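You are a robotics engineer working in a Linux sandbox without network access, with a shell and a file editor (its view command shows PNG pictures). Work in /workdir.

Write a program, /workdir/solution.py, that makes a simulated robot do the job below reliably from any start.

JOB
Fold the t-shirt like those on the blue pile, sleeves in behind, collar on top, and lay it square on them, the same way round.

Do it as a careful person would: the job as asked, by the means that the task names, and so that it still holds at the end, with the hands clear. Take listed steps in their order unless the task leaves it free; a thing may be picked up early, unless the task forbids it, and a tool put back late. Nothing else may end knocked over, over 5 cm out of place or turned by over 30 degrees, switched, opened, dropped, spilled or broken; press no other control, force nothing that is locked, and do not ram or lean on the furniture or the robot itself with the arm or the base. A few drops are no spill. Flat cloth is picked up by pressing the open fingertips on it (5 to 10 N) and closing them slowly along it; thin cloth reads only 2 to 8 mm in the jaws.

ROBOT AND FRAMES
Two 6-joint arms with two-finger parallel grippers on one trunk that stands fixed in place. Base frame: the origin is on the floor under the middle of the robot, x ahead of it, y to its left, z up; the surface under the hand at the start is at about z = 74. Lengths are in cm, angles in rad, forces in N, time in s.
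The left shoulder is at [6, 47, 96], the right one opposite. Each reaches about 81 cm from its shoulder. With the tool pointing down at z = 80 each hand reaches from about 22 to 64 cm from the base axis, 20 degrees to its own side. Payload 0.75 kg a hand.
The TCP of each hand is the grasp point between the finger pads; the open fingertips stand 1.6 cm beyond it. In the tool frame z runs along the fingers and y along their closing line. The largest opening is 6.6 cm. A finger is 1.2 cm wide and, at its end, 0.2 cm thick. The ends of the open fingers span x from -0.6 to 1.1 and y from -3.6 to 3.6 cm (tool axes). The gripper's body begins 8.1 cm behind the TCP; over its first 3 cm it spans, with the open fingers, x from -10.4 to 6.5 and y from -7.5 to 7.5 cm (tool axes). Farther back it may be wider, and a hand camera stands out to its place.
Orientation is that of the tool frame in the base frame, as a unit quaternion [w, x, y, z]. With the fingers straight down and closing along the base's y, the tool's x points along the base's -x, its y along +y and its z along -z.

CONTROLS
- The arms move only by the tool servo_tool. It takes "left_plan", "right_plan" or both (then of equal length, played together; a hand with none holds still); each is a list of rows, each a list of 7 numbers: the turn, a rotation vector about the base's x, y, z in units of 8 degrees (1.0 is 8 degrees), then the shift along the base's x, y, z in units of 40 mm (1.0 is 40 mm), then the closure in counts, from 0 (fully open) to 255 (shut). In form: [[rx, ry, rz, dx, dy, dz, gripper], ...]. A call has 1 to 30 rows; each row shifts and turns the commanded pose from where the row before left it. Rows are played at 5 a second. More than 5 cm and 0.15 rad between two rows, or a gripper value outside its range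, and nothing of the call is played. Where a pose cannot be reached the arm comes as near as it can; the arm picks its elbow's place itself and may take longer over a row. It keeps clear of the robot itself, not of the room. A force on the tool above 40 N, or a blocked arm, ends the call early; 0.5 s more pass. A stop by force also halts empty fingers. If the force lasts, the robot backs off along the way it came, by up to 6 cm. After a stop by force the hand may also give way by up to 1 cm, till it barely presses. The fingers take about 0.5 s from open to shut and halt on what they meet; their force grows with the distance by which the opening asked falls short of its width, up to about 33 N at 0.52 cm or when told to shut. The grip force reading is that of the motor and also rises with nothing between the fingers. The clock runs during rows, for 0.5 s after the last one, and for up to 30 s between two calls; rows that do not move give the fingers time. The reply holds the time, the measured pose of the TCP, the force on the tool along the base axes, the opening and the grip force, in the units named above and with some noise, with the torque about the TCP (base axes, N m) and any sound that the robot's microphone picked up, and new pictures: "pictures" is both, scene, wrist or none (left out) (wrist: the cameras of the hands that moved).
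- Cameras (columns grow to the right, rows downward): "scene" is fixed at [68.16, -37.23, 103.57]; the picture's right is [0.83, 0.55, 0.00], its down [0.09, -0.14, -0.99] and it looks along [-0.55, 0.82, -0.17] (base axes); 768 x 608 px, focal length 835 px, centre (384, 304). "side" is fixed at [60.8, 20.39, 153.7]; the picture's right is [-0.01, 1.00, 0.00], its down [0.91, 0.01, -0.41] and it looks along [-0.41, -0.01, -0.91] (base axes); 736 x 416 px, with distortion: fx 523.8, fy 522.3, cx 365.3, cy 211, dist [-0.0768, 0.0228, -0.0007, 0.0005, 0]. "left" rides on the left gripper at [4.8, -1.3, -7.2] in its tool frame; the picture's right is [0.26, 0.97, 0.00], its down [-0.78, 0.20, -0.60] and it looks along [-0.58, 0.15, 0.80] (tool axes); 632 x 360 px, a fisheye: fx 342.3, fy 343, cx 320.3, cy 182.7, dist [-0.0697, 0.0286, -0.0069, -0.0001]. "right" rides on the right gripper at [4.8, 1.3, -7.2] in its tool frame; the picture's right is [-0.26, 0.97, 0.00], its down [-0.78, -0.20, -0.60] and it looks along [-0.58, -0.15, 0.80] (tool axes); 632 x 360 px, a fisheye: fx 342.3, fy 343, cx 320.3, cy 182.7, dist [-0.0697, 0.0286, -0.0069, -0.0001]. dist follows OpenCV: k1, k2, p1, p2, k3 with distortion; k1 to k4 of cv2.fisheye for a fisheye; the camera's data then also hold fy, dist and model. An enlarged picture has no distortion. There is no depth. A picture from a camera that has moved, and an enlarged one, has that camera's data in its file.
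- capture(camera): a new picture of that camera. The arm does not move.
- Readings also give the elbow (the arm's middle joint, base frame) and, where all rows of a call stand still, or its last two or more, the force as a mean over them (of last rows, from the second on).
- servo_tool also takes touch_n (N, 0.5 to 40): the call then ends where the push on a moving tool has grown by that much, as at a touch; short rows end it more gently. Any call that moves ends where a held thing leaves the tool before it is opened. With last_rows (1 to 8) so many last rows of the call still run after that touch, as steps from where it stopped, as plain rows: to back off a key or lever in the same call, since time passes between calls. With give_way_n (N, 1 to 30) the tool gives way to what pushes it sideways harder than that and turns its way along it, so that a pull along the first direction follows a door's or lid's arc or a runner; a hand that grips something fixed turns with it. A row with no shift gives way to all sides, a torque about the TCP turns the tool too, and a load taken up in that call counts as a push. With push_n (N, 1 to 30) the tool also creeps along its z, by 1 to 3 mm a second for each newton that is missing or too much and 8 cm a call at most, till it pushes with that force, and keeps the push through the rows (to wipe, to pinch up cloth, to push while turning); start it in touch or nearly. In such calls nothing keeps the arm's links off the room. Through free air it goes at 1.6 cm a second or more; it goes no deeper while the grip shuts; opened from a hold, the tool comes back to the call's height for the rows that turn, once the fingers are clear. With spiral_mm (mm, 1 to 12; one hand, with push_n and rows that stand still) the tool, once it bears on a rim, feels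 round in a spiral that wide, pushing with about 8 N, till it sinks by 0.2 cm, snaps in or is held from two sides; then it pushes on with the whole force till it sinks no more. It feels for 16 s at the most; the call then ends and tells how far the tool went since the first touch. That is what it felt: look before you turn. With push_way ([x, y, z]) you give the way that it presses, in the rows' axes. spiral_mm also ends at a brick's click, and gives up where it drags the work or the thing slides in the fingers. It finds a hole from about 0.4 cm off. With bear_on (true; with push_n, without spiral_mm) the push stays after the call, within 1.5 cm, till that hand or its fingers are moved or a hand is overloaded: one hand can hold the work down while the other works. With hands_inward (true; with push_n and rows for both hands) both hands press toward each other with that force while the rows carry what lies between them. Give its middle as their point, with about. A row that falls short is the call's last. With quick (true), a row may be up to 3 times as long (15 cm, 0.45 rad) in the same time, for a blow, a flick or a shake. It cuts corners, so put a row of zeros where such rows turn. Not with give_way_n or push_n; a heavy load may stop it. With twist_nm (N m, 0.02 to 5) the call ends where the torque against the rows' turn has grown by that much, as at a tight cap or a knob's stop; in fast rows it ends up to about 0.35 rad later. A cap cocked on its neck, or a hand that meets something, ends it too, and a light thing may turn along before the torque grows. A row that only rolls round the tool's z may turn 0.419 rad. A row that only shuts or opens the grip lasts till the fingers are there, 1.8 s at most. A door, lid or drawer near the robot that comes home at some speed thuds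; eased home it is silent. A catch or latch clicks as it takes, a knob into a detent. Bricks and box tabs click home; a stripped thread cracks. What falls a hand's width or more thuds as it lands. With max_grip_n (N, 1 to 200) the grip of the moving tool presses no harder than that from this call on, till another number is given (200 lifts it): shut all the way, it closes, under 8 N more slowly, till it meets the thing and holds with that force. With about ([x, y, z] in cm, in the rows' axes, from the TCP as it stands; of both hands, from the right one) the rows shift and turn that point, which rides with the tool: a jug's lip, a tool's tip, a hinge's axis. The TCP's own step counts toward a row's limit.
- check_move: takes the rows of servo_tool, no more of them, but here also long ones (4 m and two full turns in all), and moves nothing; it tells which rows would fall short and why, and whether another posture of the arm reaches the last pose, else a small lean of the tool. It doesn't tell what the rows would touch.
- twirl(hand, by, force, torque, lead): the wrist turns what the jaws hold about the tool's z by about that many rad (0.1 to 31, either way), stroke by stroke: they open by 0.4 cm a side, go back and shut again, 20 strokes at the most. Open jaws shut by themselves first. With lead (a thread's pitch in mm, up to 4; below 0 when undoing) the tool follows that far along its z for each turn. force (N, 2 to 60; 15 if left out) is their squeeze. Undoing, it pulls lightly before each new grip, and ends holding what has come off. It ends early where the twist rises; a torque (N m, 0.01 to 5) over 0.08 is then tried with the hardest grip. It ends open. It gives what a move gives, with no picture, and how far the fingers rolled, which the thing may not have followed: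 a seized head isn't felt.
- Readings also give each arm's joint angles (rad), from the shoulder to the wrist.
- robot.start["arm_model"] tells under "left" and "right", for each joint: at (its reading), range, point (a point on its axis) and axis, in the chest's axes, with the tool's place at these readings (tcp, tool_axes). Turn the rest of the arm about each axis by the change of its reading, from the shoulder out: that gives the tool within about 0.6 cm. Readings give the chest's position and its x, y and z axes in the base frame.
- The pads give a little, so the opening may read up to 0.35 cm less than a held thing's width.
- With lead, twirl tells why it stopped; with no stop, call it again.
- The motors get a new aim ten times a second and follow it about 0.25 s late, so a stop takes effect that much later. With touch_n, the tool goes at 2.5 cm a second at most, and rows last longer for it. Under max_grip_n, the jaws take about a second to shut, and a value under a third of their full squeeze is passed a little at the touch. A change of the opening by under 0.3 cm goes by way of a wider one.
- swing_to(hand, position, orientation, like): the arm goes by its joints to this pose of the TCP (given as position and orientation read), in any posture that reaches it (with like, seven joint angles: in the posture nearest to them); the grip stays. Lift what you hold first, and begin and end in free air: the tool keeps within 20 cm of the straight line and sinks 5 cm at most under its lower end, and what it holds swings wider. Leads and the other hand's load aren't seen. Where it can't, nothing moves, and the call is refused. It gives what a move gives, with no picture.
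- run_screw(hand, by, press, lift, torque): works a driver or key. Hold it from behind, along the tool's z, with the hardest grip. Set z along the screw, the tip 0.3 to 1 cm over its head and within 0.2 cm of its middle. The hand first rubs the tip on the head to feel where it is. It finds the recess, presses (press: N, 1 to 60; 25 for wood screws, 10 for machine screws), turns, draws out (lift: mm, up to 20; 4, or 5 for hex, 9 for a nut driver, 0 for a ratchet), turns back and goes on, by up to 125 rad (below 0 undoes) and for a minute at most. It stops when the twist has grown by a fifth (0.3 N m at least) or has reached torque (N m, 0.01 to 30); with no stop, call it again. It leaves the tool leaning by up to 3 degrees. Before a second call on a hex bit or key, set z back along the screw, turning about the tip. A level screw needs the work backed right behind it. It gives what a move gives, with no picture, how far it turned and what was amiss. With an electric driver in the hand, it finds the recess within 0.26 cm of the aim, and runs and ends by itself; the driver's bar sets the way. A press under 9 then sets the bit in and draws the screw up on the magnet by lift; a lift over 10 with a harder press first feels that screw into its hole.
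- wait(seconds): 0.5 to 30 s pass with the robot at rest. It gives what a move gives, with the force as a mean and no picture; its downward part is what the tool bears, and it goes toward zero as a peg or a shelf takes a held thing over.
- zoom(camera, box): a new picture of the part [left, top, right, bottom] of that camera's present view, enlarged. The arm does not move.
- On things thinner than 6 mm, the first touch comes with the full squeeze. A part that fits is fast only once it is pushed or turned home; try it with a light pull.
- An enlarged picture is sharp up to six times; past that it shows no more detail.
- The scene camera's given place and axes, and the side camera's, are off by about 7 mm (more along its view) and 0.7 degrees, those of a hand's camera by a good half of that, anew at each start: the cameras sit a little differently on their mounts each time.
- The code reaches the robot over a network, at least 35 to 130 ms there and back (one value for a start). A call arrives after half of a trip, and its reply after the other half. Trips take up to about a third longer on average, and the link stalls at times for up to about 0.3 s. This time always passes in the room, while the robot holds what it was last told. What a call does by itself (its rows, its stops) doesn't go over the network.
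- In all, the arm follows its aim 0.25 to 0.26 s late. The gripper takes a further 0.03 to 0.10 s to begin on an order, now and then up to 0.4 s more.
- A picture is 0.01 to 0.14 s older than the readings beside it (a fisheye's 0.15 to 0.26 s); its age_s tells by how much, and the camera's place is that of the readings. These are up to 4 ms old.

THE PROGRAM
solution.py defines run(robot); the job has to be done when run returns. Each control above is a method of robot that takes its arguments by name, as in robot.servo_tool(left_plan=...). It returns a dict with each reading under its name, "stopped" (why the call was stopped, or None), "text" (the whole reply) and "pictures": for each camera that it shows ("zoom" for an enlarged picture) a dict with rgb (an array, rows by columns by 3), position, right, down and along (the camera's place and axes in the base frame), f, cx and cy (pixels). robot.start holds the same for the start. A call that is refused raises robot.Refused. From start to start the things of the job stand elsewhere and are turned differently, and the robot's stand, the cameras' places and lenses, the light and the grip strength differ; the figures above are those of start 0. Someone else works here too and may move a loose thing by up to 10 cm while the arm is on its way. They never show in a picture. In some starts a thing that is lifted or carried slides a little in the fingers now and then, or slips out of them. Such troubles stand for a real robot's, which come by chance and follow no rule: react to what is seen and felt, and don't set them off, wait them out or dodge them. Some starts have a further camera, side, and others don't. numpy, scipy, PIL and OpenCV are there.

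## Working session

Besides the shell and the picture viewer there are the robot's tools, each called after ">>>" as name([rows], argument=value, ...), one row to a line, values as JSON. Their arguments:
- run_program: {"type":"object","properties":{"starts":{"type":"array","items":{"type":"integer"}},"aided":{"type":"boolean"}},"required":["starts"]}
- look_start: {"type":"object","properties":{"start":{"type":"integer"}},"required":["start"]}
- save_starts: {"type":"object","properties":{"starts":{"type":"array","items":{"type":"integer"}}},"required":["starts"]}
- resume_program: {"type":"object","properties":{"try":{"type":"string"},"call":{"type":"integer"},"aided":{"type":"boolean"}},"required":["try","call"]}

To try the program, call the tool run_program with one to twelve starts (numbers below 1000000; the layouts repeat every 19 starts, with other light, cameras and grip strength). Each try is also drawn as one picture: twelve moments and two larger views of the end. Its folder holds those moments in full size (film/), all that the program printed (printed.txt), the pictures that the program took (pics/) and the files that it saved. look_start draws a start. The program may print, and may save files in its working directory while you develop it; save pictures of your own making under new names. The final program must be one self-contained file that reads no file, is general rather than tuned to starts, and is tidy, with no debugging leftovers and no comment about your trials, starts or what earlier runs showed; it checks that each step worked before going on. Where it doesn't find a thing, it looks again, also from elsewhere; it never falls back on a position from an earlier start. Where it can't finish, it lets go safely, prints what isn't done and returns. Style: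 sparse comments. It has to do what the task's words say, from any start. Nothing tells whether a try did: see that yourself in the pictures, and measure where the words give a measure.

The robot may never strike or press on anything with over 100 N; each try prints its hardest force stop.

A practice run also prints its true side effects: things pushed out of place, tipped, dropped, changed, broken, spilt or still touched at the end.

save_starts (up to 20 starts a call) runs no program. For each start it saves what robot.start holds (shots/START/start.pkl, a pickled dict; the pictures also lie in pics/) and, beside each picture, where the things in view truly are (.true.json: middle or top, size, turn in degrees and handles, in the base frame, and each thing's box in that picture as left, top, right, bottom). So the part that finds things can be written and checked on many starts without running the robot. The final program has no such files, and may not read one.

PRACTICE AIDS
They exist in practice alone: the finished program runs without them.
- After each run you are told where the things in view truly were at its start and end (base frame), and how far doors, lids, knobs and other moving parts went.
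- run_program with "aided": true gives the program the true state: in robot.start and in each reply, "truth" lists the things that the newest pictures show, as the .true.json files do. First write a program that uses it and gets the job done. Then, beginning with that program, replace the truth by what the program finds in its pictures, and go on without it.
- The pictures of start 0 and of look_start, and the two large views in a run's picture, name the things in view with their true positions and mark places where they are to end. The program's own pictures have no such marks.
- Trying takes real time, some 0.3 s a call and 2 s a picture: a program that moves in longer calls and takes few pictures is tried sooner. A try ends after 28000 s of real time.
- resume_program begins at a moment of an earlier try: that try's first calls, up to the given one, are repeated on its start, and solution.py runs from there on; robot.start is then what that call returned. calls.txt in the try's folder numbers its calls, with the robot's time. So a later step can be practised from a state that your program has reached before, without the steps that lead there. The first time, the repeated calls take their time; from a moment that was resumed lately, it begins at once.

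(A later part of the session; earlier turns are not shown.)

```bash
cd /workdir && cat src/e_job.py dev/var.py dev/rec.py
```

```text
class Pile:
    """Where the pile is, and how the right hand slides it by pushing at its foot."""

    HEIGHT = 3.9

    def __init__(self, eye, hands):
        self.eye, self.hands = eye, hands
        seen = eye.garment(hands.rig.arm["right"].foot + 40, 0.7, 2.5).squared(0)
        self.length, self.width = seen.length + 1, seen.width + 0.6
        self.middle, self.up, self.top = seen.at(0.5), seen.up, self.HEIGHT
        self.note_print()

    def at(self, own):
        return self.middle + own * self.up

    def ground(self, margin):
        own = (GRID.cells - self.middle) / self.up
        return (np.abs(own.real) < self.length / 2 + margin) & (np.abs(own.imag) < self.width / 2 + margin)

    def note_print(self):
        seen = self.eye.garment(self.middle, self.top, self.top, self.ground(4))
        self.offset, self.turn = seen.own(self.middle), self.up / seen.up

    def look(self):
        self.eye.glance("right", self.middle)
        seen = self.eye.garment(self.middle, self.top, self.top, self.ground(8))
        self.middle, self.up = seen.at(self.offset), seen.up * self.turn

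    def strokes(self, middle, up, to_middle, to_up):
        """For arrays of moves: where to push, which way, the poses passed, and how awkward that is."""
        shift, turn = to_middle - middle + 1e-6, np.angle(to_up / up) + 1e-6
        push = unit(shift) * np.exp(-0.5j * turn) / up
        inward = 1j ** np.rint(angle(push) / 90)
        sideways, slant = np.abs(inward.imag) > 0.5, push / inward
        depth = np.where(sideways, self.width, self.length - 4 * (inward.real < 0)) / 2
        lever = self.length * self.width / 6.4 * 2 * np.sin(turn / 2) / abs(shift)
        offset = -(lever + depth * slant.imag) / slant.real
        room = np.where(sideways, self.length / 2 - 7 + 1.5 * np.sign(offset * inward.imag), self.width / 2 - 5.5)
        touch = inward * (1j * np.clip(offset, -room, room) - depth)
        swing = np.exp(1j * np.linspace(0, 1, 7)[:, None] * turn)
        middles, ups = middle + shift * (swing - 1) / (swing[-1] - 1), up * swing
        nearest = (middles.real - (abs(ups.real) * self.length + abs(ups.imag) * self.width) / 2)
        faults = (abs(angle(slant)) / 4 - 4, abs(offset) - room, 27 - (middles + ups * (touch - 2 * inward)).real.min(0),
                  np.minimum(21, nearest[[0, -1]].min(0)) - nearest.min(0))
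        return touch, inward, middles, ups, 10 + abs(shift) + 10 * abs(turn) + 8 * np.maximum(faults, 0).sum(0)

    def stroke(self, middle, up):
        """The one push that leads there, or the first of the best two."""
        rng = np.random.default_rng(0)
        stops = np.r_[middle, (middle + self.middle) / 2 + rng.normal(0, 7, (8000, 2)) @ [1, 1j]]
        turns = np.r_[up, self.up * way(rng.normal(angle(up / self.up) / 2, 20, 8000))]
        touch, inward, middles, ups, cost = self.strokes(self.middle, self.up, stops, turns)
        cost[1:] += self.strokes(stops, turns, middle, up)[-1][1:] + 8 * np.maximum(43 - stops[1:].real, 0)
        touch, inward, middles, ups = (a[..., cost.argmin()] for a in (touch, inward, middles, ups))
        rig = self.hands.rig

        def at(n, back):
            return rig.arm["right"].leaning(middles[n] + ups[n] * (touch - back * inward), V["push_h"],
                                            angle(ups[n]) + 90 * abs(inward.imag), OPEN, -ups[n] * inward, least=-15)

        self.hands.approach({"right": at(0, 3.5)}, 3)
        rig.go({"right": [at(0, 3.5)] + [at(n, 0.6) for n in range(7)] + [at(6, 3.5)]}, step=2)
        self.hands.rise(["right"])
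        self.middle, self.up = middles[-1], ups[-1]

    def slide(self, middle, up, slack):
        for _ in range(5):
            if abs(self.middle - middle) < slack and abs(angle(up / self.up)) < 3 * slack:
                return
            self.stroke(middle, up)
            self.look()
        raise Trouble("the pile did not slide to its place")


class Job:
    LAY = 31 + 4j
    DOCK, DOCK_UP = 48.5 - 25.5j, way(-50)

    def __init__(self, robot):
        self.rig = Rig(robot)
        self.eye, self.hands = Eye(self.rig), Hands(self.rig)

    def take_shoulder(self, shirt, hand):
        side = 1j if hand == "right" else -1j
        at = shirt.at(shirt.rim(side * V["U"], 1) - V["sh_in"])
        if not self.hands.pinch({hand: self.hands.on_cloth(hand, at, angle(-shirt.up) + 15 * side.imag, V["bite"])}, 7, 3):
            raise Trouble("a shoulder was not caught")
        return at

    def take_shoulders(self, shirt):
        left, right = (self.rig.arm[h] for h in HANDS)
        shift = complex(47.5 - shirt.at(20).real, min(0, -13 - shirt.at(20).imag))
        outward = shift.real > 1.5
        if outward:
            far = self.take_shoulder(shirt, "right")
        tip, yaw = shirt.at(1.5 - 6.5j), angle(1j * shirt.up)
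        q = left.level(tip, V["air"], yaw, 4.0)
        self.hands.approach({"left": q}, 4)
        self.hands.settle({"left": q})
        self.hands.shut(["left"])
        if self.hands.plies("left") < 1:
            raise Trouble("the sleeve was not caught")
        end = shirt.at(8 - 27j) + shift * outward
        end = complex(max(end.real, 24.5), end.imag)
        paths = {"left": [left.leaning(tip + (end - tip) * s, z, q[3]) for s, z in ((0.15, 8), (0.55, 12), (1, 10), (1, 5))]}
        if outward:
            paths["right"] = [right.leaning(far + shift * s, 1.5, self.rig.goal["right"][3]) for s in (0, 0.5, 1, 1)]
        self.rig.go(paths, step=3)
        self.hands.nudge(["left"], up=1, opening=4, least=2)
        self.hands.rise(["left"])
        self.eye.glance("left", shirt.at(10 - 5j) + shift * outward)
        shirt = self.eye.garment(within=~self.pile.ground(1))
        near = self.take_shoulder(shirt, "left")
        if not outward:
            self.rig.go({"left": left.leaning(complex(min(near.real, 27.5), min(near.imag, -12)), 1.5, self.rig.goal["left"][3])}, step=3)
            self.eye.glance("right", shirt.at(10 + 5j))
            self.take_shoulder(self.eye.garment(within=~self.pile.ground(1)), "right")

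    def fold_across(self):
        hold = Hold(self.rig, V["stretch"])
        hold.twist = {"left": -105, "right": -90} if V["untwist"] else hold.twist
        end = self.LAY + 0.5j * hold.span
        middle, heading, _ = hold.station
        top, over = self.pile.length - 8, V["over"]
        low = top + V["c1"]
        self.hands.carry(hold, [(middle + 5j, heading, 18), (42 + 10j, 130, 48), (end + top - 34, 90, low + 34)], pause=5)
        self.hands.carry(hold, [(end + top + over, 90, low - over)], step=V["speed"])
        self.hands.carry(hold, [(end + top - 2, 90, low - 3), (end + 4, 90, 5), (end, 90, 0.8)], step=3.5)
        self.hands.nudge(HANDS, -0.5, 1, opening=V["bite"], least=3)
        self.hands.rise(HANDS)

    def fold_sides(self, shirt):
        pile, bite = self.pile, V["sbite"]
        line = 0.5j * pile.width
        along = angle(-shirt.up)
        poses = {"left": self.hands.on_cloth("left", shirt.at(shirt.rim(line, -1) + V["f_in"]), along - 180, bite, 0.4),
                 "right": self.hands.on_cloth("right", shirt.at(shirt.rim(line, 1) - V["s_in"]), along, bite, 0.4)}
        if not self.hands.pinch(poses, V["sforce"], 6):
            raise Trouble("the shirt was not caught")
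        hold = Hold(self.rig, V["stretch2"])
        middle, heading, _ = hold.station
        ahead = shirt.own(middle).real - (shirt.extent(1) + shirt.rim(0, -1).real) / 2
        half, over = pile.width / 2, 1.5
        low = pile.width - bite / 2 + V["c2"]

        def station(left, height):
            return pile.at(complex(ahead, left)), angle(-pile.up), pile.top + height

        self.hands.carry(hold, [(middle + 2j, heading, 12)])
        self.hands.carry(hold, [(middle + 3j, heading, 30), (44 + 4j, 50, 48), (48 - 6j, 100, 55), station(21 - half, low + 21)], pause=3)
        self.hands.carry(hold, [station(-half - over, low - over)], step=3.5)
        self.hands.carry(hold, [station(2 - half, low - 2.5), station(half - bite / 2 - 3, 5), station(half - bite / 2, 1.5)], step=3.5)
        self.hands.nudge(HANDS, 1j * pile.up, opening=2.5, least=3)
        self.hands.rise(HANDS, 4j * pile.up)

    def work(self):
        self.eye.learn()
        pile = self.pile = Pile(self.eye, self.hands)
        self.take_shoulders(self.eye.garment(within=~pile.ground(1)))
        self.fold_across()
        self.eye.survey()
        self.eye.garment(within=~pile.ground(1)).squared(0)
        pile.look()
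        home = pile.middle, pile.up
        pile.slide(self.DOCK, self.DOCK_UP, 2.5)
        self.eye.survey()
        self.fold_sides(self.eye.garment(within=~pile.ground(1)))
        pile.top += 1.5
        self.eye.survey()
        pile.note_print()
        pile.slide(*home, 2)


def run(robot):
    try:
        Job(robot).work()
    except (Trouble, robot.Refused) as trouble:
        print("Not done:", trouble)


V=dict(U=18,sh_in=2.5,bite=4,air=1.3,stretch=1.5,untwist=0,over=1.5,c1=2,speed=3.5,push_h=-0.2,sbite=6,f_in=2.5,s_in=4.5,sforce=9,stretch2=1.2,c2=2.5)
VARIANTS={
18:dict(),
16:dict(U=19.5),
13:dict(untwist=1,sbite=5),
7:dict(stretch=3),
1:dict(U=19.5,stretch=3,untwist=1),
8:dict(U=17,sforce=13),
5:dict(air=1.0,s_in=5.5),
17:dict(U=19.5,untwist=1,sbite=5),
12:dict(speed=2.5,air=1.0,sforce=13),
2:dict(bite=3,sh_in=2),
3:dict(U=20.5,stretch=3),
0:dict(untwist=1,stretch=2.5),
}


import pickle, time, sys, traceback
NECKS=np.array([42.9-10.5j,51.8-16.8j,48.6-15.9j,54.6-17.9j,40.9-12.8j,43.3-18.3j,49.1-20j,41-17.5j,50.3-17.4j,42.7-13.8j,43.9-19.3j,42.2-16.3j,41.3-16j,46.6-16.3j,45-15.7j,50.6-16.9j,48.5-16.4j,41.5-15j,48.5-14j])
np.set_printoptions(precision=1,suppress=True,linewidth=200)
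def say(*a):
    with open('out.txt','a') as f: print(*a,file=f)
def where():
    n=[f.name for f in traceback.extract_stack()]; n=n[n.index('work')+1:] if 'work' in n else n[-8:]
    return '.'.join(k for k in n if k not in('move','go','servo_tool','capture','where','nudge','keep','visit','<listcomp>','garment2','squared2'))
class Rec:
    def __init__(s,r):
        s.r=r; s.start=s.last=r.start; s.Refused=r.Refused; s.n=0; s.t0=time.time(); s.seen={}; s.truth(r.start); s.k=0
    def truth(s,o):
        for t in o.get('truth') or []:
            if 'shirt' not in t['name']: continue
            key='T' if 'work' in t['name'] else 'P%d'%(t['centre'][2]>76); v={k:x for k,x in t.items() if k not in('name','box','size','foot_top_z')}
            if s.seen.get(key)!=v and s.seen.get(key+'n')!=s.last['clock']: say('   ',key,' '.join(f'{k}={x}' for k,x in v.items()).replace(', ',','))
            s.seen[key]=v; s.seen[key+'n']=s.last['clock']
    def keep(s,o,tag):
        s.truth(o)
        for c,p in (o.get('pictures') or {}).items():
            p=dict(p); p['jpg']=cv2.imencode('.jpg',p.pop('rgb')[:,:,::-1],[1,95])[1]
            with open('log.pkl','ab') as f: pickle.dump(dict(tag=tag,n=s.n,cam=c,pic=p,truth=o.get('truth'),goal={h:q.copy() for h,q in s.rig.goal.items()},errors={h:a.errors for h,a in s.rig.arm.items()},read={k:v for k,v in s.last.items() if k not in('pictures','text')}),f)
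    def capture(s,camera):
        o=s.r.capture(camera=camera); s.n+=1; s.keep(o,where()); return o
    def servo_tool(s,**kw):
        o=s.last=s.r.servo_tool(**kw); s.n+=1; return o
    def __getattr__(s,k): return getattr(s.r,k)
_move=Rig.move
def move(self,paths,**kw):
    s=self.robot; s.rig=self; ok=_move(self,paths,**kw); o=self.reply; tag=where(); quiet=('survey' in tag or 'learn' in tag or 'glance' in tag)
    for h in paths:
        q=self.read(h); g=self.goal[h]
        if not quiet or not ok: say(f"{s.n} {tag} t={o['clock']:.0f}/{time.time()-s.t0:.0f} {h[0]} p={q[:3]-[0,0,74]} yaw={q[3]:.0f} ln={np.hypot(*q[4:6]):.0f} err={q[:3]-g[:3]} F={np.round(self.force(h))} op={q[6]}")
    if not ok: say('   STOP',o['stopped'],[l for l in o['text'].split('\n') if 'reach' in l or 'short' in l])
    if not quiet and V.get('pics',1):
        cams=[h for h in paths if self.read(h)[2]<82 and 'approach' not in tag]
        if 'carry' in tag or tag.endswith('take_shoulders'): cams+=['scene','side']
        for c in cams:
            try: s.capture(c)
            except s.Refused: pass
    return ok
Rig.move=move
_g=Eye.garment; _sq=Garment.squared
def garment2(self,*a,**k):
    s=self.rig.robot
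    if getattr(s,'views',None) is not self.views:
        s.views=self.views; s.k+=1; m=Map(self.views,a[2] if len(a)>2 and a[2]>3 else 1.0)
        cv2.imwrite('map%d.jpg'%s.k,np.clip(m.rgb[::-1,::-1,::-1]*1.3,0,255).astype(np.uint8),[1,93]); say('MAP',s.k,where())
        if s.k==1: say('errors',*[a.errors[:6] for a in self.rig.arm.values()])
    g=_g(self,*a,**k); say('   seen',where(),np.round(g.emblem,1),'ang %.1f'%angle(g.up)); return g
def squared2(self,*a):
    _sq(self,*a); say('   box',where(),np.round(self.origin,1),'ang %.1f  %.1f x %.1f'%(angle(self.up),self.length,self.width),'skew %.1f'%self.skew,'emblem',np.round(self.own(self.emblem),1)); return self
Eye.garment=garment2; Garment.squared=squared2
_ti=Trouble.__init__
def _t(self,*a):
    _ti(self,*a); w=where()
    if 'level' not in w or w.endswith('level._t'): say('   TROUBLE',w,a)
Trouble.__init__=_t
_run=run
def run(robot):
    t=[t for t in robot.start.get('truth') or [] if 'work' in t['name']]
    k=int(np.argmin(abs(NECKS-flat(t[0]['neck'])))) if t else -1
    V.update(VARIANTS.get(k,{})); say('layout',k,VARIANTS.get(k),'wall',time.time()%10000)
    _run(Rec(robot))
```

```bash
cd /workdir && ls runs | tail -20; ls runs/011* | head -30; cat dev/maps.py dev/sheet.py dev/logs.py
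```

```text
010_start16
010_start17
010_start18
010_start2
010_start3
010_start5
010_start7
010_start8
011_start0
011_start1
011_start12
011_start13
011_start16
011_start17
011_start18
011_start2
011_start3
011_start5
011_start7
011_start8
runs/011_start0:
calls.txt
film
film.png
log.pkl
map1.jpg
map10.jpg
map11.jpg
map2.jpg
map3.jpg
map4.jpg
map5.jpg
map6.jpg
map7.jpg
map8.jpg
map9.jpg
out.txt
pics
printed.txt
solution.py

runs/011_start1:
calls.txt
film
film.png
log.pkl
map1.jpg
map2.jpg
map3.jpg
out.txt
import sys,cv2,glob,numpy as np,os
# usage: run starts maps cols [scale] [crop x0,x1,y0,y1]
run=int(sys.argv[1]); cols=int(sys.argv[4]); sc=float(sys.argv[5]) if len(sys.argv)>5 else .7; ims=[]
x0,x1,y0,y1=map(int,sys.argv[6].split(',')) if len(sys.argv)>6 else (16,84,-40,60)
S=sys.argv[2].split(',') if sys.argv[2]!='all' else sorted([d.split('start')[1] for d in glob.glob('runs/%03d_*'%run)],key=int)
for s in S:
    for k in sys.argv[3].split(','):
        fs=sorted(glob.glob('runs/%03d_*start%s/map*.jpg'%(run,s)),key=lambda f:int(f.split('map')[1][:-4]))
        k=int(k)
        if k>len(fs) or not fs: continue
        f=fs[k-1 if k>0 else k]
        im=cv2.imread(f)[(90-x1)*5:(90-x0)*5,(66-y1)*5:(66-y0)*5]; im=cv2.resize(im,None,fx=sc,fy=sc,interpolation=cv2.INTER_AREA if sc<1 else cv2.INTER_CUBIC); cv2.putText(im,f'{s}:{os.path.basename(f)[3:-4]}',(4,14),0,.5,(0,0,255),1); ims.append(im)
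while len(ims)%cols: ims.append(ims[0]*0)
cv2.imwrite('pics/o.png',np.vstack([np.hstack(ims[i:i+cols]) for i in range(0,len(ims),cols)]))
import sys,cv2,numpy as np
sys.path.insert(0,'dev')
from logs import load
# usage: runs(comma) tag:cam,... cols width out
cols=int(sys.argv[3]); w=int(sys.argv[4]); ims=[]
for run in sys.argv[1].split(','):
    L=load(run)
    for tc in sys.argv[2].split(','):
        t,c=tc.split(':'); es=[e for e in L if e['cam']==c and t in(e['tag'],'*')]
        for e in es or [None]:
            if e is None: ims.append(np.zeros((int(w*.6),w,3),np.uint8)); continue
            im=e['pic']['rgb'][:,:,::-1]
            if e['cam'] in('left','right'): im=im[::-1,::-1]
            im=cv2.resize(np.clip(im*1.25,0,255).astype(np.uint8),(w,int(w*.6)),interpolation=cv2.INTER_AREA)
            cv2.putText(im,run+' '+e['tag'],(4,14),0,.5,(0,255,255),1); ims.append(im)
while len(ims)%cols: ims.append(ims[0]*0)
cv2.imwrite(sys.argv[5] if len(sys.argv)>5 else 'pics/o.png',np.vstack([np.hstack(ims[i:i+cols]) for i in range(0,len(ims),cols)]))
import pickle,cv2,numpy as np
def load(run):
    a,b=run.split('_',1); out=[]
    import glob
    d=glob.glob('/workdir/runs/%03d_*start%s'%(int(a),b))+glob.glob('/workdir/runs/%03d_*start%s_*'%(int(a),b))
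    with open(d[0]+'/log.pkl','rb') as f:
        while True:
            try: e=pickle.load(f)
            except EOFError: break
            if 'pic' in e: e['pic']['rgb']=np.ascontiguousarray(cv2.imdecode(e['pic'].pop('jpg'),1)[:,:,::-1])
            out.append(e)
    return out
```

```bash
cd /workdir && cut -c1-330 runs/011_start8/out.txt
```

```text
layout 8 {'U': 17, 'sforce': 13} wall 2589.821021795273
    T centre=[49.6,12.6,74.7] corners=[[72.0,-11.5,74.6],[71.4,26.1,76.9],[28.1,38.5,74.3],[35.6,-16.0,75.3]] top_z=77.8 own_corners=[[48.9,23.3,76.7],[29.5,38.3,74.2],[44.5,2.8,77.1],[64.4,-4.9,76.2]] lies_open=0.67 neck=[50.3,-17.4,74.2]
    P1 centre=[44.1,-43.0,76.9] yaw=-104.0 tilt=0
    P0 centre=[44.2,-43.3,74.9] yaw=-107.0 tilt=0
MAP 1 __init__
errors [ 0.2 -0.2 -0.2 -1.4 -0.2  0. ] [-1.  -0.2 -0.2  2.2 -0.1  1. ]
   seen __init__ (38.6-41.7j) ang -14.9
   box __init__ (43.7-43.1j) ang -14.9  35.6 x 27.2 skew -1.0 emblem (-5.3-0j)
   seen __init__.note_print (38.6-41.4j) ang -14.5
   seen  (49.7+4.7j) ang -87.5
25 take_shoulders.approach t=25/66 l p=[40.6  6.4 24.2] yaw=2 ln=2 err=[ 0.1  0.  -0.1] F=[-6.  9. -3.] op=4.0
26 take_shoulders.approach t=26/68 l p=[43.3  3.4  5.8] yaw=2 ln=2 err=[0.1 0.3 0.2] F=[ 1. -1.  0.] op=4.0
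27 take_shoulders.settle t=27/73 l p=[43.2  3.2  1.4] yaw=2 ln=2 err=[0.1 0.3 0.1] F=[-0.  1.  2.] op=4.0
    T centre=[49.6,12.6,74.7] corners=[[72.0,-11.5,74.6],[71.4,26.1,76.9],[28.1,38.5,74.3],[35.6,-16.0,75.3]] top_z=77.8 own_corners=[[48.9,23.3,76.7],[29.5,38.3,74.2],[44.4,2.8,77.1],[64.4,-4.9,76.2]] lies_open=0.67 neck=[50.3,-17.4,74.2]
29 take_shoulders.shut t=30/108 l p=[43.1  3.3  1. ] yaw=2 ln=2 err=[-0.   0.4 -0.2] F=[-2.  2.  1.] op=0.22
    T centre=[49.6,12.6,74.7] corners=[[72.0,-11.5,74.6],[71.4,26.1,76.9],[28.1,38.5,74.3],[35.6,-16.0,75.3]] top_z=77.7 own_corners=[[48.9,23.3,76.7],[29.5,38.3,74.2],[44.8,2.5,76.5],[64.4,-4.9,76.2]] lies_open=0.67 neck=[50.3,-17.4,74.2]
31 take_shoulders t=34/146 l p=[24.6 -4.1  5.6] yaw=1 ln=2 err=[0.1 0.2 0.4] F=[ 1. -2.  2.] op=0.22
    T centre=[48.4,12.1,74.8] corners=[[72.0,-11.5,74.6],[71.4,26.1,76.9],[28.1,38.5,74.3],[33.3,-15.0,75.4]] top_z=82.4 own_corners=[[48.9,23.3,76.7],[29.5,38.3,74.2],[25.6,-5.2,81.0],[64.4,-4.9,76.2]] lies_open=0.72 neck=[50.3,-17.4,74.2]
35 take_shoulders t=35/163 l p=[24.4 -3.8  5.4] yaw=1 ln=2 err=[-0.   0.4 -0.9] F=[ 2. -2. -1.] op=3.96
    T centre=[48.3,12.1,74.7] corners=[[71.4,26.1,76.9],[36.3,45.9,74.2],[18.4,-6.6,74.5],[71.0,-12.4,74.4]] top_z=78.2 own_corners=[[48.9,23.3,76.7],[29.5,38.3,74.2],[20.6,-7.9,74.5],[64.4,-4.9,76.2]] lies_open=0.74 neck=[50.3,-17.4,74.2]
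39 take_shoulders.rise t=36/171 l p=[24.4 -3.9 20.4] yaw=1 ln=3 err=[-0.1  0.2 -1.8] F=[-0. -0. -3.] op=3.96
42 take_shoulders.glance t=40/175 l p=[39.   0.5 41.7] yaw=96 ln=29 err=[ 0.3 -0.  -0.3] F=[-2.  4. -2.] op=6.59
   STOP None ['left hand out of reach, approached as far as the arm can: row 3 (row 3: the arm is stretched; short by 4.1 cm and 0.052 rad)']
MAP 2 take_shoulders
   seen take_shoulders (49.5+4.7j) ang -87.7
44 take_shoulders.take_shoulder.pinch.press.approach t=42/178 l p=[31.3 -7.6 23.6] yaw=76 ln=15 err=[-0.1  0.2 -0.6] F=[-4.  9. -3.] op=4.0
45 take_shoulders.take_shoulder.pinch.press.approach t=44/182 l p=[ 33.  -11.1   3.7] yaw=76 ln=18 err=[-0.1  0.6 -0.5] F=[-4.  8.  1.] op=4.0
46 take_shoulders.take_shoulder.pinch.press.settle t=45/190 l p=[ 33.3 -11.5   0.3] yaw=77 ln=18 err=[-0.   0.8 -0.5] F=[-5.  9.  2.] op=4.0
    T centre=[48.3,12.1,74.7] corners=[[71.4,26.1,76.9],[36.3,45.9,74.2],[18.4,-6.6,74.5],[71.0,-12.4,74.4]] top_z=77.7 own_corners=[[48.9,23.3,76.7],[29.5,38.3,74.2],[20.6,-7.9,74.4],[64.4,-4.9,76.2]] lies_open=0.74 neck=[50.3,-17.4,74.2]
48 take_shoulders.take_shoulder.pinch.press t=45/201 l p=[ 33.4 -11.6  -0.2] yaw=77 ln=18 err=[ 0.1  0.7 -0.3] F=[-3.  5.  3.] op=4.0
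50 take_shoulders.take_shoulder.pinch.press t=46/214 l p=[ 33.5 -11.9  -0.3] yaw=77 ln=19 err=[0.2 0.4 0.2] F=[1. 0. 4.] op=3.96
    T centre=[48.3,12.1,74.7] corners=[[71.4,26.1,76.9],[36.3,45.9,74.2],[18.4,-6.6,74.5],[71.0,-12.4,74.4]] top_z=77.7 own_corners=[[48.9,23.3,76.7],[29.5,38.3,74.2],[20.6,-7.9,74.4],[64.4,-4.9,76.2]] lies_open=0.74 neck=[50.4,-17.4,74.2]
52 take_shoulders.take_shoulder.pinch.press t=47/224 l p=[ 33.5 -12.1  -0.3] yaw=77 ln=19 err=[0.2 0.3 0.6] F=[ 2. -3.  8.] op=3.96
    T centre=[48.3,12.1,74.7] corners=[[71.4,26.1,76.9],[36.3,45.9,74.2],[18.4,-6.6,74.5],[71.0,-12.4,74.4]] top_z=77.7 own_corners=[[48.9,23.3,76.7],[29.5,38.3,74.2],[20.5,-7.9,74.4],[64.4,-4.9,76.2]] lies_open=0.74 neck=[50.5,-17.4,74.2]
54 take_shoulders.take_shoulder.pinch.shut t=49/247 l p=[ 34.  -12.2  -0.3] yaw=77 ln=21 err=[0.7 0.1 0.7] F=[ 5. -8.  9.] op=0.52
    T centre=[48.3,12.0,74.7] corners=[[71.3,25.8,76.8],[35.2,45.1,74.2],[19.7,-7.6,74.6],[70.7,-12.8,74.5]] top_z=78.0 own_corners=[[48.9,23.3,76.6],[29.4,38.4,74.2],[21.9,-8.8,74.3],[64.4,-5.1,76.2]] lies_open=0.73 neck=[49.6,-17.3,74.2]
56 take_shoulders t=50/268 l p=[ 27.4 -11.3   1.3] yaw=76 ln=7 err=[-0.   0.5 -0.4] F=[ 1. -3.  0.] op=0.22
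    T centre=[45.4,11.0,74.8] corners=[[69.8,22.3,76.6],[31.5,42.2,75.1],[17.2,-6.1,74.4],[65.1,-15.2,74.7]] top_z=79.6 own_corners=[[47.3,22.0,76.6],[29.3,38.9,74.2],[19.5,-7.4,74.2],[58.9,-7.2,76.0]] lies_open=0.71 neck=[42.6,-17.9,74.2]
    T centre=[45.4,11.0,74.8] corners=[[69.8,22.3,76.6],[31.5,42.2,75.1],[17.1,-6.2,74.4],[65.1,-15.2,74.7]] top_z=79.5 own_corners=[[47.3,22.0,76.6],[29.3,38.9,74.2],[19.4,-7.4,74.2],[58.9,-7.2,76.0]] lies_open=0.71 neck=[42.6,-17.9,74.2]
62 take_shoulders.glance t=54/311 r p=[47.8 -8.7 42.2] yaw=-108 ln=29 err=[-0.   0.3  0.2] F=[-3. -3. -1.] op=6.59
   STOP None ['right hand out of reach, approached as far as the arm can: row 3 (row 3: the arm is stretched; short by 3.9 cm and 0.052 rad)']
MAP 3 take_shoulders
   seen take_shoulders (44.9+4j) ang -93.0
64 take_shoulders.take_shoulder.pinch.press.approach t=58/348 r p=[ 57.5 -16.2  24.2] yaw=88 ln=18 err=[-0.2  0.2  0. ] F=[-6. -3. -2.] op=3.96
65 take_shoulders.take_shoulder.pinch.press.approach t=60/365 r p=[ 60.5 -14.4   4.2] yaw=86 ln=27 err=[-0.5 -0.2 -0.1] F=[-6. -3.  2.] op=3.96
66 take_shoulders.take_shoulder.pinch.press.settle t=60/374 r p=[ 60.9 -14.3   0.3] yaw=86 ln=27 err=[-0.6 -0.2 -0.2] F=[-8. -4.  2.] op=3.96
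    T centre=[45.4,11.0,74.8] corners=[[69.8,22.3,76.6],[31.5,42.2,75.1],[17.1,-6.2,74.4],[65.1,-15.2,74.7]] top_z=79.4 own_corners=[[47.3,22.0,76.6],[29.3,38.9,74.2],[19.4,-7.4,74.2],[58.9,-7.2,76.0]] lies_open=0.71 neck=[42.6,-17.9,74.2]
68 take_shoulders.take_shoulder.pinch.press t=61/383 r p=[ 61.2 -14.1   0.2] yaw=86 ln=28 err=[-0.4 -0.   0.5] F=[-9. -4.  7.] op=3.96
    T centre=[45.4,11.0,74.8] corners=[[69.8,22.3,76.5],[31.5,42.2,75.1],[17.1,-6.2,74.4],[65.2,-15.0,74.8]] top_z=79.4 own_corners=[[47.3,22.0,76.6],[29.3,38.9,74.2],[19.4,-7.4,74.2],[59.0,-7.2,76.0]] lies_open=0.71 neck=[42.8,-17.9,74.2]
70 take_shoulders.take_shoulder.pinch.press t=62/395 r p=[ 61.4 -14.    0.2] yaw=86 ln=28 err=[-0.2  0.1  0.8] F=[-8. -3.  8.] op=3.92
    T centre=[45.4,11.0,74.8] corners=[[68.7,23.6,76.2],[29.5,40.7,74.9],[17.1,-6.2,74.4],[66.2,-14.2,75.3]] top_z=79.4 own_corners=[[47.3,22.0,76.6],[29.3,38.9,74.2],[19.4,-7.4,74.2],[59.1,-7.2,76.0]] lies_open=0.71 neck=[42.9,-17.8,74.2]
72 take_shoulders.take_shoulder.pinch.shut t=64/419 r p=[ 61.5 -13.6   0.2] yaw=86 ln=29 err=[-0.1  0.4  0.9] F=[5. 1. 9.] op=0.44
    T centre=[45.7,10.9,74.8] corners=[[69.8,22.3,76.5],[31.5,42.2,75.1],[17.1,-6.2,74.4],[66.3,-13.8,75.4]] top_z=79.4 own_corners=[[47.3,22.0,76.6],[29.3,38.9,74.2],[19.4,-7.4,74.2],[59.2,-7.2,75.9]] lies_open=0.7 neck=[44.3,-17.1,74.2]
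75 fold_across.carry t=72/502 l p=[25.9 39.1 64.8] yaw=-9 ln=43 err=[ 0.4 -0.3  0. ] F=[-0. -2. -4.] op=0.22
75 fold_across.carry t=72/502 r p=[26.1  5.3 63.7] yaw=3 ln=72 err=[ 0.5  1.5 -1.1] F=[3. 8. 6.] op=0.37
    T centre=[26.7,24.8,114.1] corners=[[29.1,46.6,81.7],[23.7,46.8,86.0],[22.6,2.0,117.3],[28.8,1.0,121.0]] top_z=142.5 own_corners=[[29.3,6.9,75.8],[24.2,46.3,82.1],[20.5,41.7,130.0],[28.8,1.0,121.0]] lies_open=0.12 neck=[21.6,22.2,137.2]
78 fold_across.carry t=76/542 l p=[60.8 38.8 28.9] yaw=-10 ln=13 err=[-0.2 -0.6 -0.4] F=[-9.  1. -4.] op=0.22
78 fold_across.carry t=76/542 r p=[60.6  4.4 28.6] yaw=4 ln=57 err=[-0.5  0.5 -0.7] F=[-8. -6. -2.] op=0.37
    T centre=[53.7,23.6,84.6] corners=[[63.4,-0.1,86.0],[62.6,44.6,82.6],[32.7,46.7,75.6],[30.9,6.6,74.4]] top_z=106.6 own_corners=[[31.9,5.8,74.2],[32.1,45.5,75.4],[56.6,42.9,93.6],[63.4,-0.1,86.0]] lies_open=0.46 neck=[56.7,21.7,101.3]
81 fold_across.carry t=80/586 l p=[31.  39.3  1.7] yaw=-11 ln=1 err=[ 0.1 -0.   0.6] F=[ 1. -2.  2.] op=0.22
81 fold_across.carry t=80/586 r p=[30.8  4.   1.6] yaw=4 ln=2 err=[-0.3  0.1  0.6] F=[1. 2. 2.] op=0.41
    T centre=[42.8,23.4,75.1] corners=[[59.5,45.0,75.8],[32.1,46.8,75.4],[28.5,4.2,76.0],[48.2,-5.8,74.7]] top_z=79.3 own_corners=[[31.1,5.5,74.1],[31.4,45.6,75.2],[39.2,42.3,74.4],[46.1,-3.8,74.1]] lies_open=0.44 neck=[26.9,21.9,75.6]
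86 fold_across t=81/608 l p=[30.2 39.6  2.1] yaw=-11 ln=1 err=[-0.2  0.2  0.1] F=[ 4. -1. -3.] op=4.0
86 fold_across t=81/608 r p=[30.4  3.3  1. ] yaw=3 ln=3 err=[-0.2 -0.6 -1. ] F=[ 2.  5. -2.] op=4.0
    T centre=[42.8,23.5,75.0] corners=[[59.6,45.0,75.6],[32.2,46.8,75.4],[29.5,4.2,74.1],[48.2,-5.8,74.7]] top_z=78.3 own_corners=[[31.1,5.8,74.2],[31.5,45.6,75.2],[39.2,42.3,74.5],[46.1,-3.8,74.1]] lies_open=0.44 neck=[26.7,22.2,75.6]
89 fold_across.rise t=83/622 l p=[30.  39.7 21.9] yaw=-11 ln=2 err=[-0.3  0.2 -0.4] F=[ 0.  0. -2.] op=4.0
89 fold_across.rise t=83/622 r p=[30.5  3.7 20.7] yaw=5 ln=3 err=[-0.1 -0.  -1.5] F=[ 1.  0. -2.] op=4.0
    T centre=[42.9,23.5,75.0] corners=[[59.6,45.0,75.6],[32.2,46.8,75.4],[29.4,4.0,74.4],[48.2,-5.9,74.6]] top_z=78.4 own_corners=[[31.1,5.8,74.2],[31.5,45.6,75.2],[39.2,42.3,74.5],[46.1,-3.8,74.1]] lies_open=0.44 neck=[26.7,22.2,75.6]
MAP 4 
   seen  (47.3+21.9j) ang 178.9
   box  (42.7+22.8j) ang 178.9  33.9 x 50.1 skew -9.2 emblem (-4.6+0.9j)
MAP 5 look
   seen look (38.5-41.9j) ang -14.3
106 slide.stroke.approach t=99/647 r p=[ 35.4 -58.8  25. ] yaw=82 ln=9 err=[0.  0.3 0.8] F=[0. 0. 3.] op=6.59
107 slide.stroke.approach t=101/648 r p=[ 38.4 -60.    3.6] yaw=80 ln=14 err=[-0.6  0.4  0.7] F=[-3.  1.  2.] op=6.59
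108 slide.stroke t=105/654 r p=[ 34.4 -36.1   0.2] yaw=44 ln=7 err=[-0.4  0.1  0.3] F=[ 2.  1. -5.] op=6.59
    P0 centre=[48.7,-27.9,74.9] yaw=-140.0 tilt=0
    P1 centre=[49.6,-27.7,76.9] yaw=-138.0 tilt=0
110 slide.stroke.rise t=107/658 r p=[ 30.8 -37.8  22.2] yaw=47 ln=4 err=[-0.3 -0.   0. ] F=[ 0.  1. -3.] op=6.59
MAP 6 slide.look
   seen slide.look (45.8-23.7j) ang -47.0
115 slide.stroke.approach t=114/665 r p=[ 52.8 -48.6  25.1] yaw=-42 ln=9 err=[-0.2  0.1  0.9] F=[0. 0. 2.] op=6.59
116 slide.stroke.approach t=115/666 r p=[ 56.3 -48.4   3.3] yaw=-44 ln=15 err=[-0.6  0.2  0.3] F=[-4.  1.  2.] op=6.59
117 slide.stroke t=118/679 r p=[ 54.3 -46.    0.3] yaw=-47 ln=15 err=[-0.6  0.2  0.3] F=[-6.  0.  2.] op=6.59
    T centre=[42.8,23.5,75.0] corners=[[59.6,45.0,75.6],[32.2,46.8,75.4],[29.4,4.0,74.4],[54.1,-0.7,75.6]] top_z=78.3 own_corners=[[31.1,5.8,74.2],[31.5,45.6,75.2],[39.2,42.3,74.5],[46.0,-3.4,74.3]] lies_open=0.43 neck=[26.7,22.2,75.6]
    P0 centre=[47.4,-25.2,74.9] yaw=-141.0 tilt=0
    P1 centre=[48.1,-24.6,76.9] yaw=-140.0 tilt=0
119 slide.stroke.rise t=120/682 r p=[ 51.  -46.4  21.8] yaw=-44 ln=8 err=[-0.   0.  -0.4] F=[5. 0. 0.] op=6.59
MAP 7 slide.look
   seen slide.look (44.5-20.5j) ang -49.4
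MAP 8 
   seen  (47.2+21.9j) ang 178.9
136 fold_sides.pinch.press.approach t=136/706 l p=[50.7 11.2 23.9] yaw=-181 ln=8 err=[ 0.   0.4 -0.3] F=[-6.  5. -2.] op=5.99
136 fold_sides.pinch.press.approach t=136/706 r p=[31.9  7.7 24.2] yaw=4 ln=17 err=[-0.1 -0.3 -0.1] F=[-4. -9. -2.] op=6.07
137 fold_sides.pinch.press.approach t=138/708 l p=[53.6  8.5  4.1] yaw=-182 ln=8 err=[-0.3  0.5 -0.2] F=[-5.  5.  1.] op=5.99
137 fold_sides.pinch.press.approach t=138/708 r p=[31.8  7.9  4.8] yaw=2 ln=17 err=[-0.1 -0.3  0.4] F=[-1. -1.  2.] op=6.07
138 fold_sides.pinch.press.settle t=139/721 l p=[54.   8.1  0.4] yaw=-181 ln=8 err=[-0.1  0.5  0.3] F=[-6.  6.  7.] op=5.96
138 fold_sides.pinch.press.settle t=139/721 r p=[32.1  8.4  0.7] yaw=2 ln=17 err=[0.  0.  1.2] F=[0. 1. 8.] op=5.99
    T centre=[43.0,23.5,74.9] corners=[[59.6,45.0,75.6],[32.2,46.8,75.4],[30.6,3.7,74.1],[54.7,-0.9,75.6]] top_z=78.0 own_corners=[[31.2,6.3,74.2],[31.5,45.6,75.3],[39.2,42.3,74.5],[46.0,-3.4,74.3]] lies_open=0.43 neck=[26.7,22.1,75.5]
141 fold_sides.pinch.press t=140/734 l p=[54.3  7.9  0.3] yaw=-181 ln=9 err=[0.1 0.3 1. ] F=[ 0. -1. 14.] op=5.96
141 fold_sides.pinch.press t=140/734 r p=[32.2  8.6  0.6] yaw=2 ln=17 err=[0.1 0.2 1.9] F=[-2. -6. 15.] op=5.96
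    T centre=[43.1,23.4,74.9] corners=[[59.7,45.0,75.6],[32.2,46.7,75.5],[30.7,3.9,74.1],[54.9,-1.1,75.7]] top_z=78.0 own_corners=[[31.3,6.5,74.2],[31.5,45.6,75.3],[39.2,42.3,74.5],[46.0,-3.4,74.3]] lies_open=0.43 neck=[26.8,22.1,75.5]
144 fold_sides.pinch.shut t=143/775 l p=[54.3  7.3  0.3] yaw=-182 ln=11 err=[ 0.2 -0.3  1.1] F=[ 5. -6. 13.] op=0.78
144 fold_sides.pinch.shut t=143/775 r p=[32.2  9.1  0.6] yaw=2 ln=19 err=[0.1 0.7 2. ] F=[-1. -0. 12.] op=0.96
    T centre=[43.7,22.4,75.0] corners=[[61.1,42.4,75.7],[32.4,49.2,74.9],[27.4,8.8,74.3],[54.8,0.7,76.0]] top_z=77.9 own_corners=[[32.2,9.0,74.2],[32.5,48.0,74.2],[40.5,41.0,74.5],[45.4,-2.6,74.1]] lies_open=0.42 neck=[27.2,21.1,75.5]
147 fold_sides.carry t=144/801 l p=[54.1  9.9  9.5] yaw=-182 ln=5 err=[-0.7  0.5 -2.7] F=[ 1. -1. -3.] op=0.48
147 fold_sides.carry t=144/801 r p=[31.8 10.3 10.1] yaw=4 ln=12 err=[ 0.1 -0.8 -2.1] F=[ 2.  1. -4.] op=0.93
    T centre=[43.5,22.8,77.6] corners=[[60.9,41.9,75.7],[32.0,48.6,74.9],[24.3,14.1,81.8],[54.6,4.7,79.0]] top_z=87.5 own_corners=[[31.7,10.3,84.0],[32.1,47.4,74.2],[40.3,40.3,74.5],[44.4,4.2,74.1]] lies_open=0.37 neck=[26.9,20.5,77.5]
150 fold_sides.carry t=151/878 l p=[ 45.3 -10.4  51.2] yaw=-48 ln=76 err=[ 0.4 -0.1 -1.3] F=[-2.  4. -5.] op=0.44
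150 fold_sides.carry t=151/878 r p=[ 60.2 -26.7  51.7] yaw=139 ln=51 err=[ 0.1  1.8 -0.7] F=[6. 5. 6.] op=0.85
    T centre=[52.4,-18.8,108.8] corners=[[64.3,-28.7,114.8],[48.5,-6.7,120.9],[39.7,-15.9,95.3],[63.0,-33.8,122.1]] top_z=128.8 own_corners=[[60.2,-26.3,125.4],[60.0,-25.6,82.7],[52.4,-22.7,79.2],[58.6,-19.4,110.0]] lies_open=0.08 neck=[61.7,-31.8,114.4]
153 fold_sides.carry t=154/918 l p=[ 28.5 -24.4  28.8] yaw=-47 ln=58 err=[ 0.8  0.4 -1.1] F=[-2. 10. -3.] op=0.44
153 fold_sides.carry t=154/918 r p=[ 43.  -42.2  30. ] yaw=140 ln=13 err=[0.1 0.9 0.1] F=[4. 3. 1.] op=0.85
    T centre=[38.0,-30.9,89.6] corners=[[56.7,-25.4,78.1],[37.5,-16.4,79.2],[24.5,-23.1,84.3],[46.0,-48.7,99.9]] top_z=106.9 own_corners=[[42.8,-41.5,103.4],[56.1,-26.6,78.1],[52.1,-23.1,78.0],[40.1,-35.9,87.0]] lies_open=0.17 neck=[45.6,-46.1,92.2]
156 fold_sides.carry t=157/980 l p=[47.1 -7.9  5.5] yaw=-48 ln=26 err=[-0.8 -0.1 -0.1] F=[-1.  2.  3.] op=0.44
156 fold_sides.carry t=157/980 r p=[ 62.3 -25.5   5.7] yaw=140 ln=4 err=[-0.8  0.5  0. ] F=[-12.  -4.   1.] op=0.85
    T centre=[46.2,-23.9,79.5] corners=[[65.1,-28.4,79.6],[46.3,-6.3,78.3],[26.5,-19.5,80.2],[46.9,-44.4,78.5]] top_z=82.9 own_corners=[[62.0,-25.1,79.1],[56.1,-26.6,78.1],[52.1,-23.1,78.0],[46.6,-30.6,80.1]] lies_open=0.24 neck=[56.4,-37.0,79.4]
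161 fold_sides t=159/1022 l p=[48.  -7.1  4.9] yaw=-48 ln=25 err=[-0.6  0.1 -0.8] F=[-0. -2.  1.] op=2.48
161 fold_sides t=159/1022 r p=[ 63.3 -25.3   5.6] yaw=140 ln=6 err=[-0.5  0.1  0. ] F=[-11.  -4.   1.] op=2.52
    T centre=[46.4,-23.8,79.4] corners=[[66.0,-26.3,81.2],[47.0,-5.6,78.7],[26.6,-19.4,80.3],[46.9,-44.4,78.5]] top_z=82.8 own_corners=[[62.6,-24.5,78.6],[56.2,-26.6,78.1],[52.1,-23.1,78.0],[46.6,-30.5,80.1]] lies_open=0.25 neck=[56.4,-37.1,79.3]
164 fold_sides.rise t=161/1050 l p=[49.1 -1.  19.8] yaw=-48 ln=21 err=[ 0.1  0.4 -2.4] F=[-1.  0. -3.] op=2.44
164 fold_sides.rise t=161/1050 r p=[ 63.1 -24.3  20.2] yaw=142 ln=14 err=[-0.2  0.1 -2. ] F=[ 1.  0. -2.] op=2.52
    T centre=[46.8,-23.5,79.4] corners=[[67.6,-25.1,79.5],[47.7,-5.2,79.6],[26.8,-19.4,80.7],[47.4,-44.1,78.8]] top_z=82.8 own_corners=[[63.0,-24.3,78.4],[56.2,-26.6,78.1],[52.1,-23.1,78.0],[47.0,-30.3,80.1]] lies_open=0.26 neck=[57.2,-36.5,79.2]
MAP 9 note_print
   seen note_print (44.1-20.4j) ang -50.3
177 slide.stroke.approach t=174/1071 r p=[51.3 -8.9 24.2] yaw=45 ln=13 err=[-0.4 -0.1 -0. ] F=[-7. -7. -2.] op=6.59
178 slide.stroke.approach t=176/1075 r p=[54.2 -6.4  3. ] yaw=44 ln=10 err=[-0.6 -0.3 -0. ] F=[-8. -6.  2.] op=6.59
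179 slide.stroke t=181/1172 r p=[ 38.1 -24.6   0.6] yaw=79 ln=17 err=[-0.4 -0.4  0.6] F=[-3. -3.  1.] op=6.59
    T centre=[41.3,-42.3,79.3] corners=[[58.7,-30.8,79.6],[30.7,-27.4,79.8],[23.0,-51.4,80.6],[54.5,-58.2,78.8]] top_z=82.7 own_corners=[[54.5,-32.9,78.4],[50.6,-39.0,78.1],[45.3,-38.7,78.0],[45.6,-47.5,80.1]] lies_open=0.26 neck=[57.5,-46.2,79.3]
    P0 centre=[43.6,-42.2,74.9] yaw=-105.0 tilt=0
    P1 centre=[43.0,-42.3,76.9] yaw=-102.0 tilt=0
181 slide.stroke.rise t=183/1176 r p=[ 35.4 -26.6  22.4] yaw=82 ln=10 err=[0.1 0.1 0.2] F=[4. 2. 0.] op=6.59
MAP 10 slide.look
   seen slide.look (37-41.8j) ang -11.8
```

```bash
cd /workdir && python dev/maps.py 11 0,2,5,7,8,12,13,17,18 3 3 1.0 16,84,-30,60
```

```text
(no output)
```

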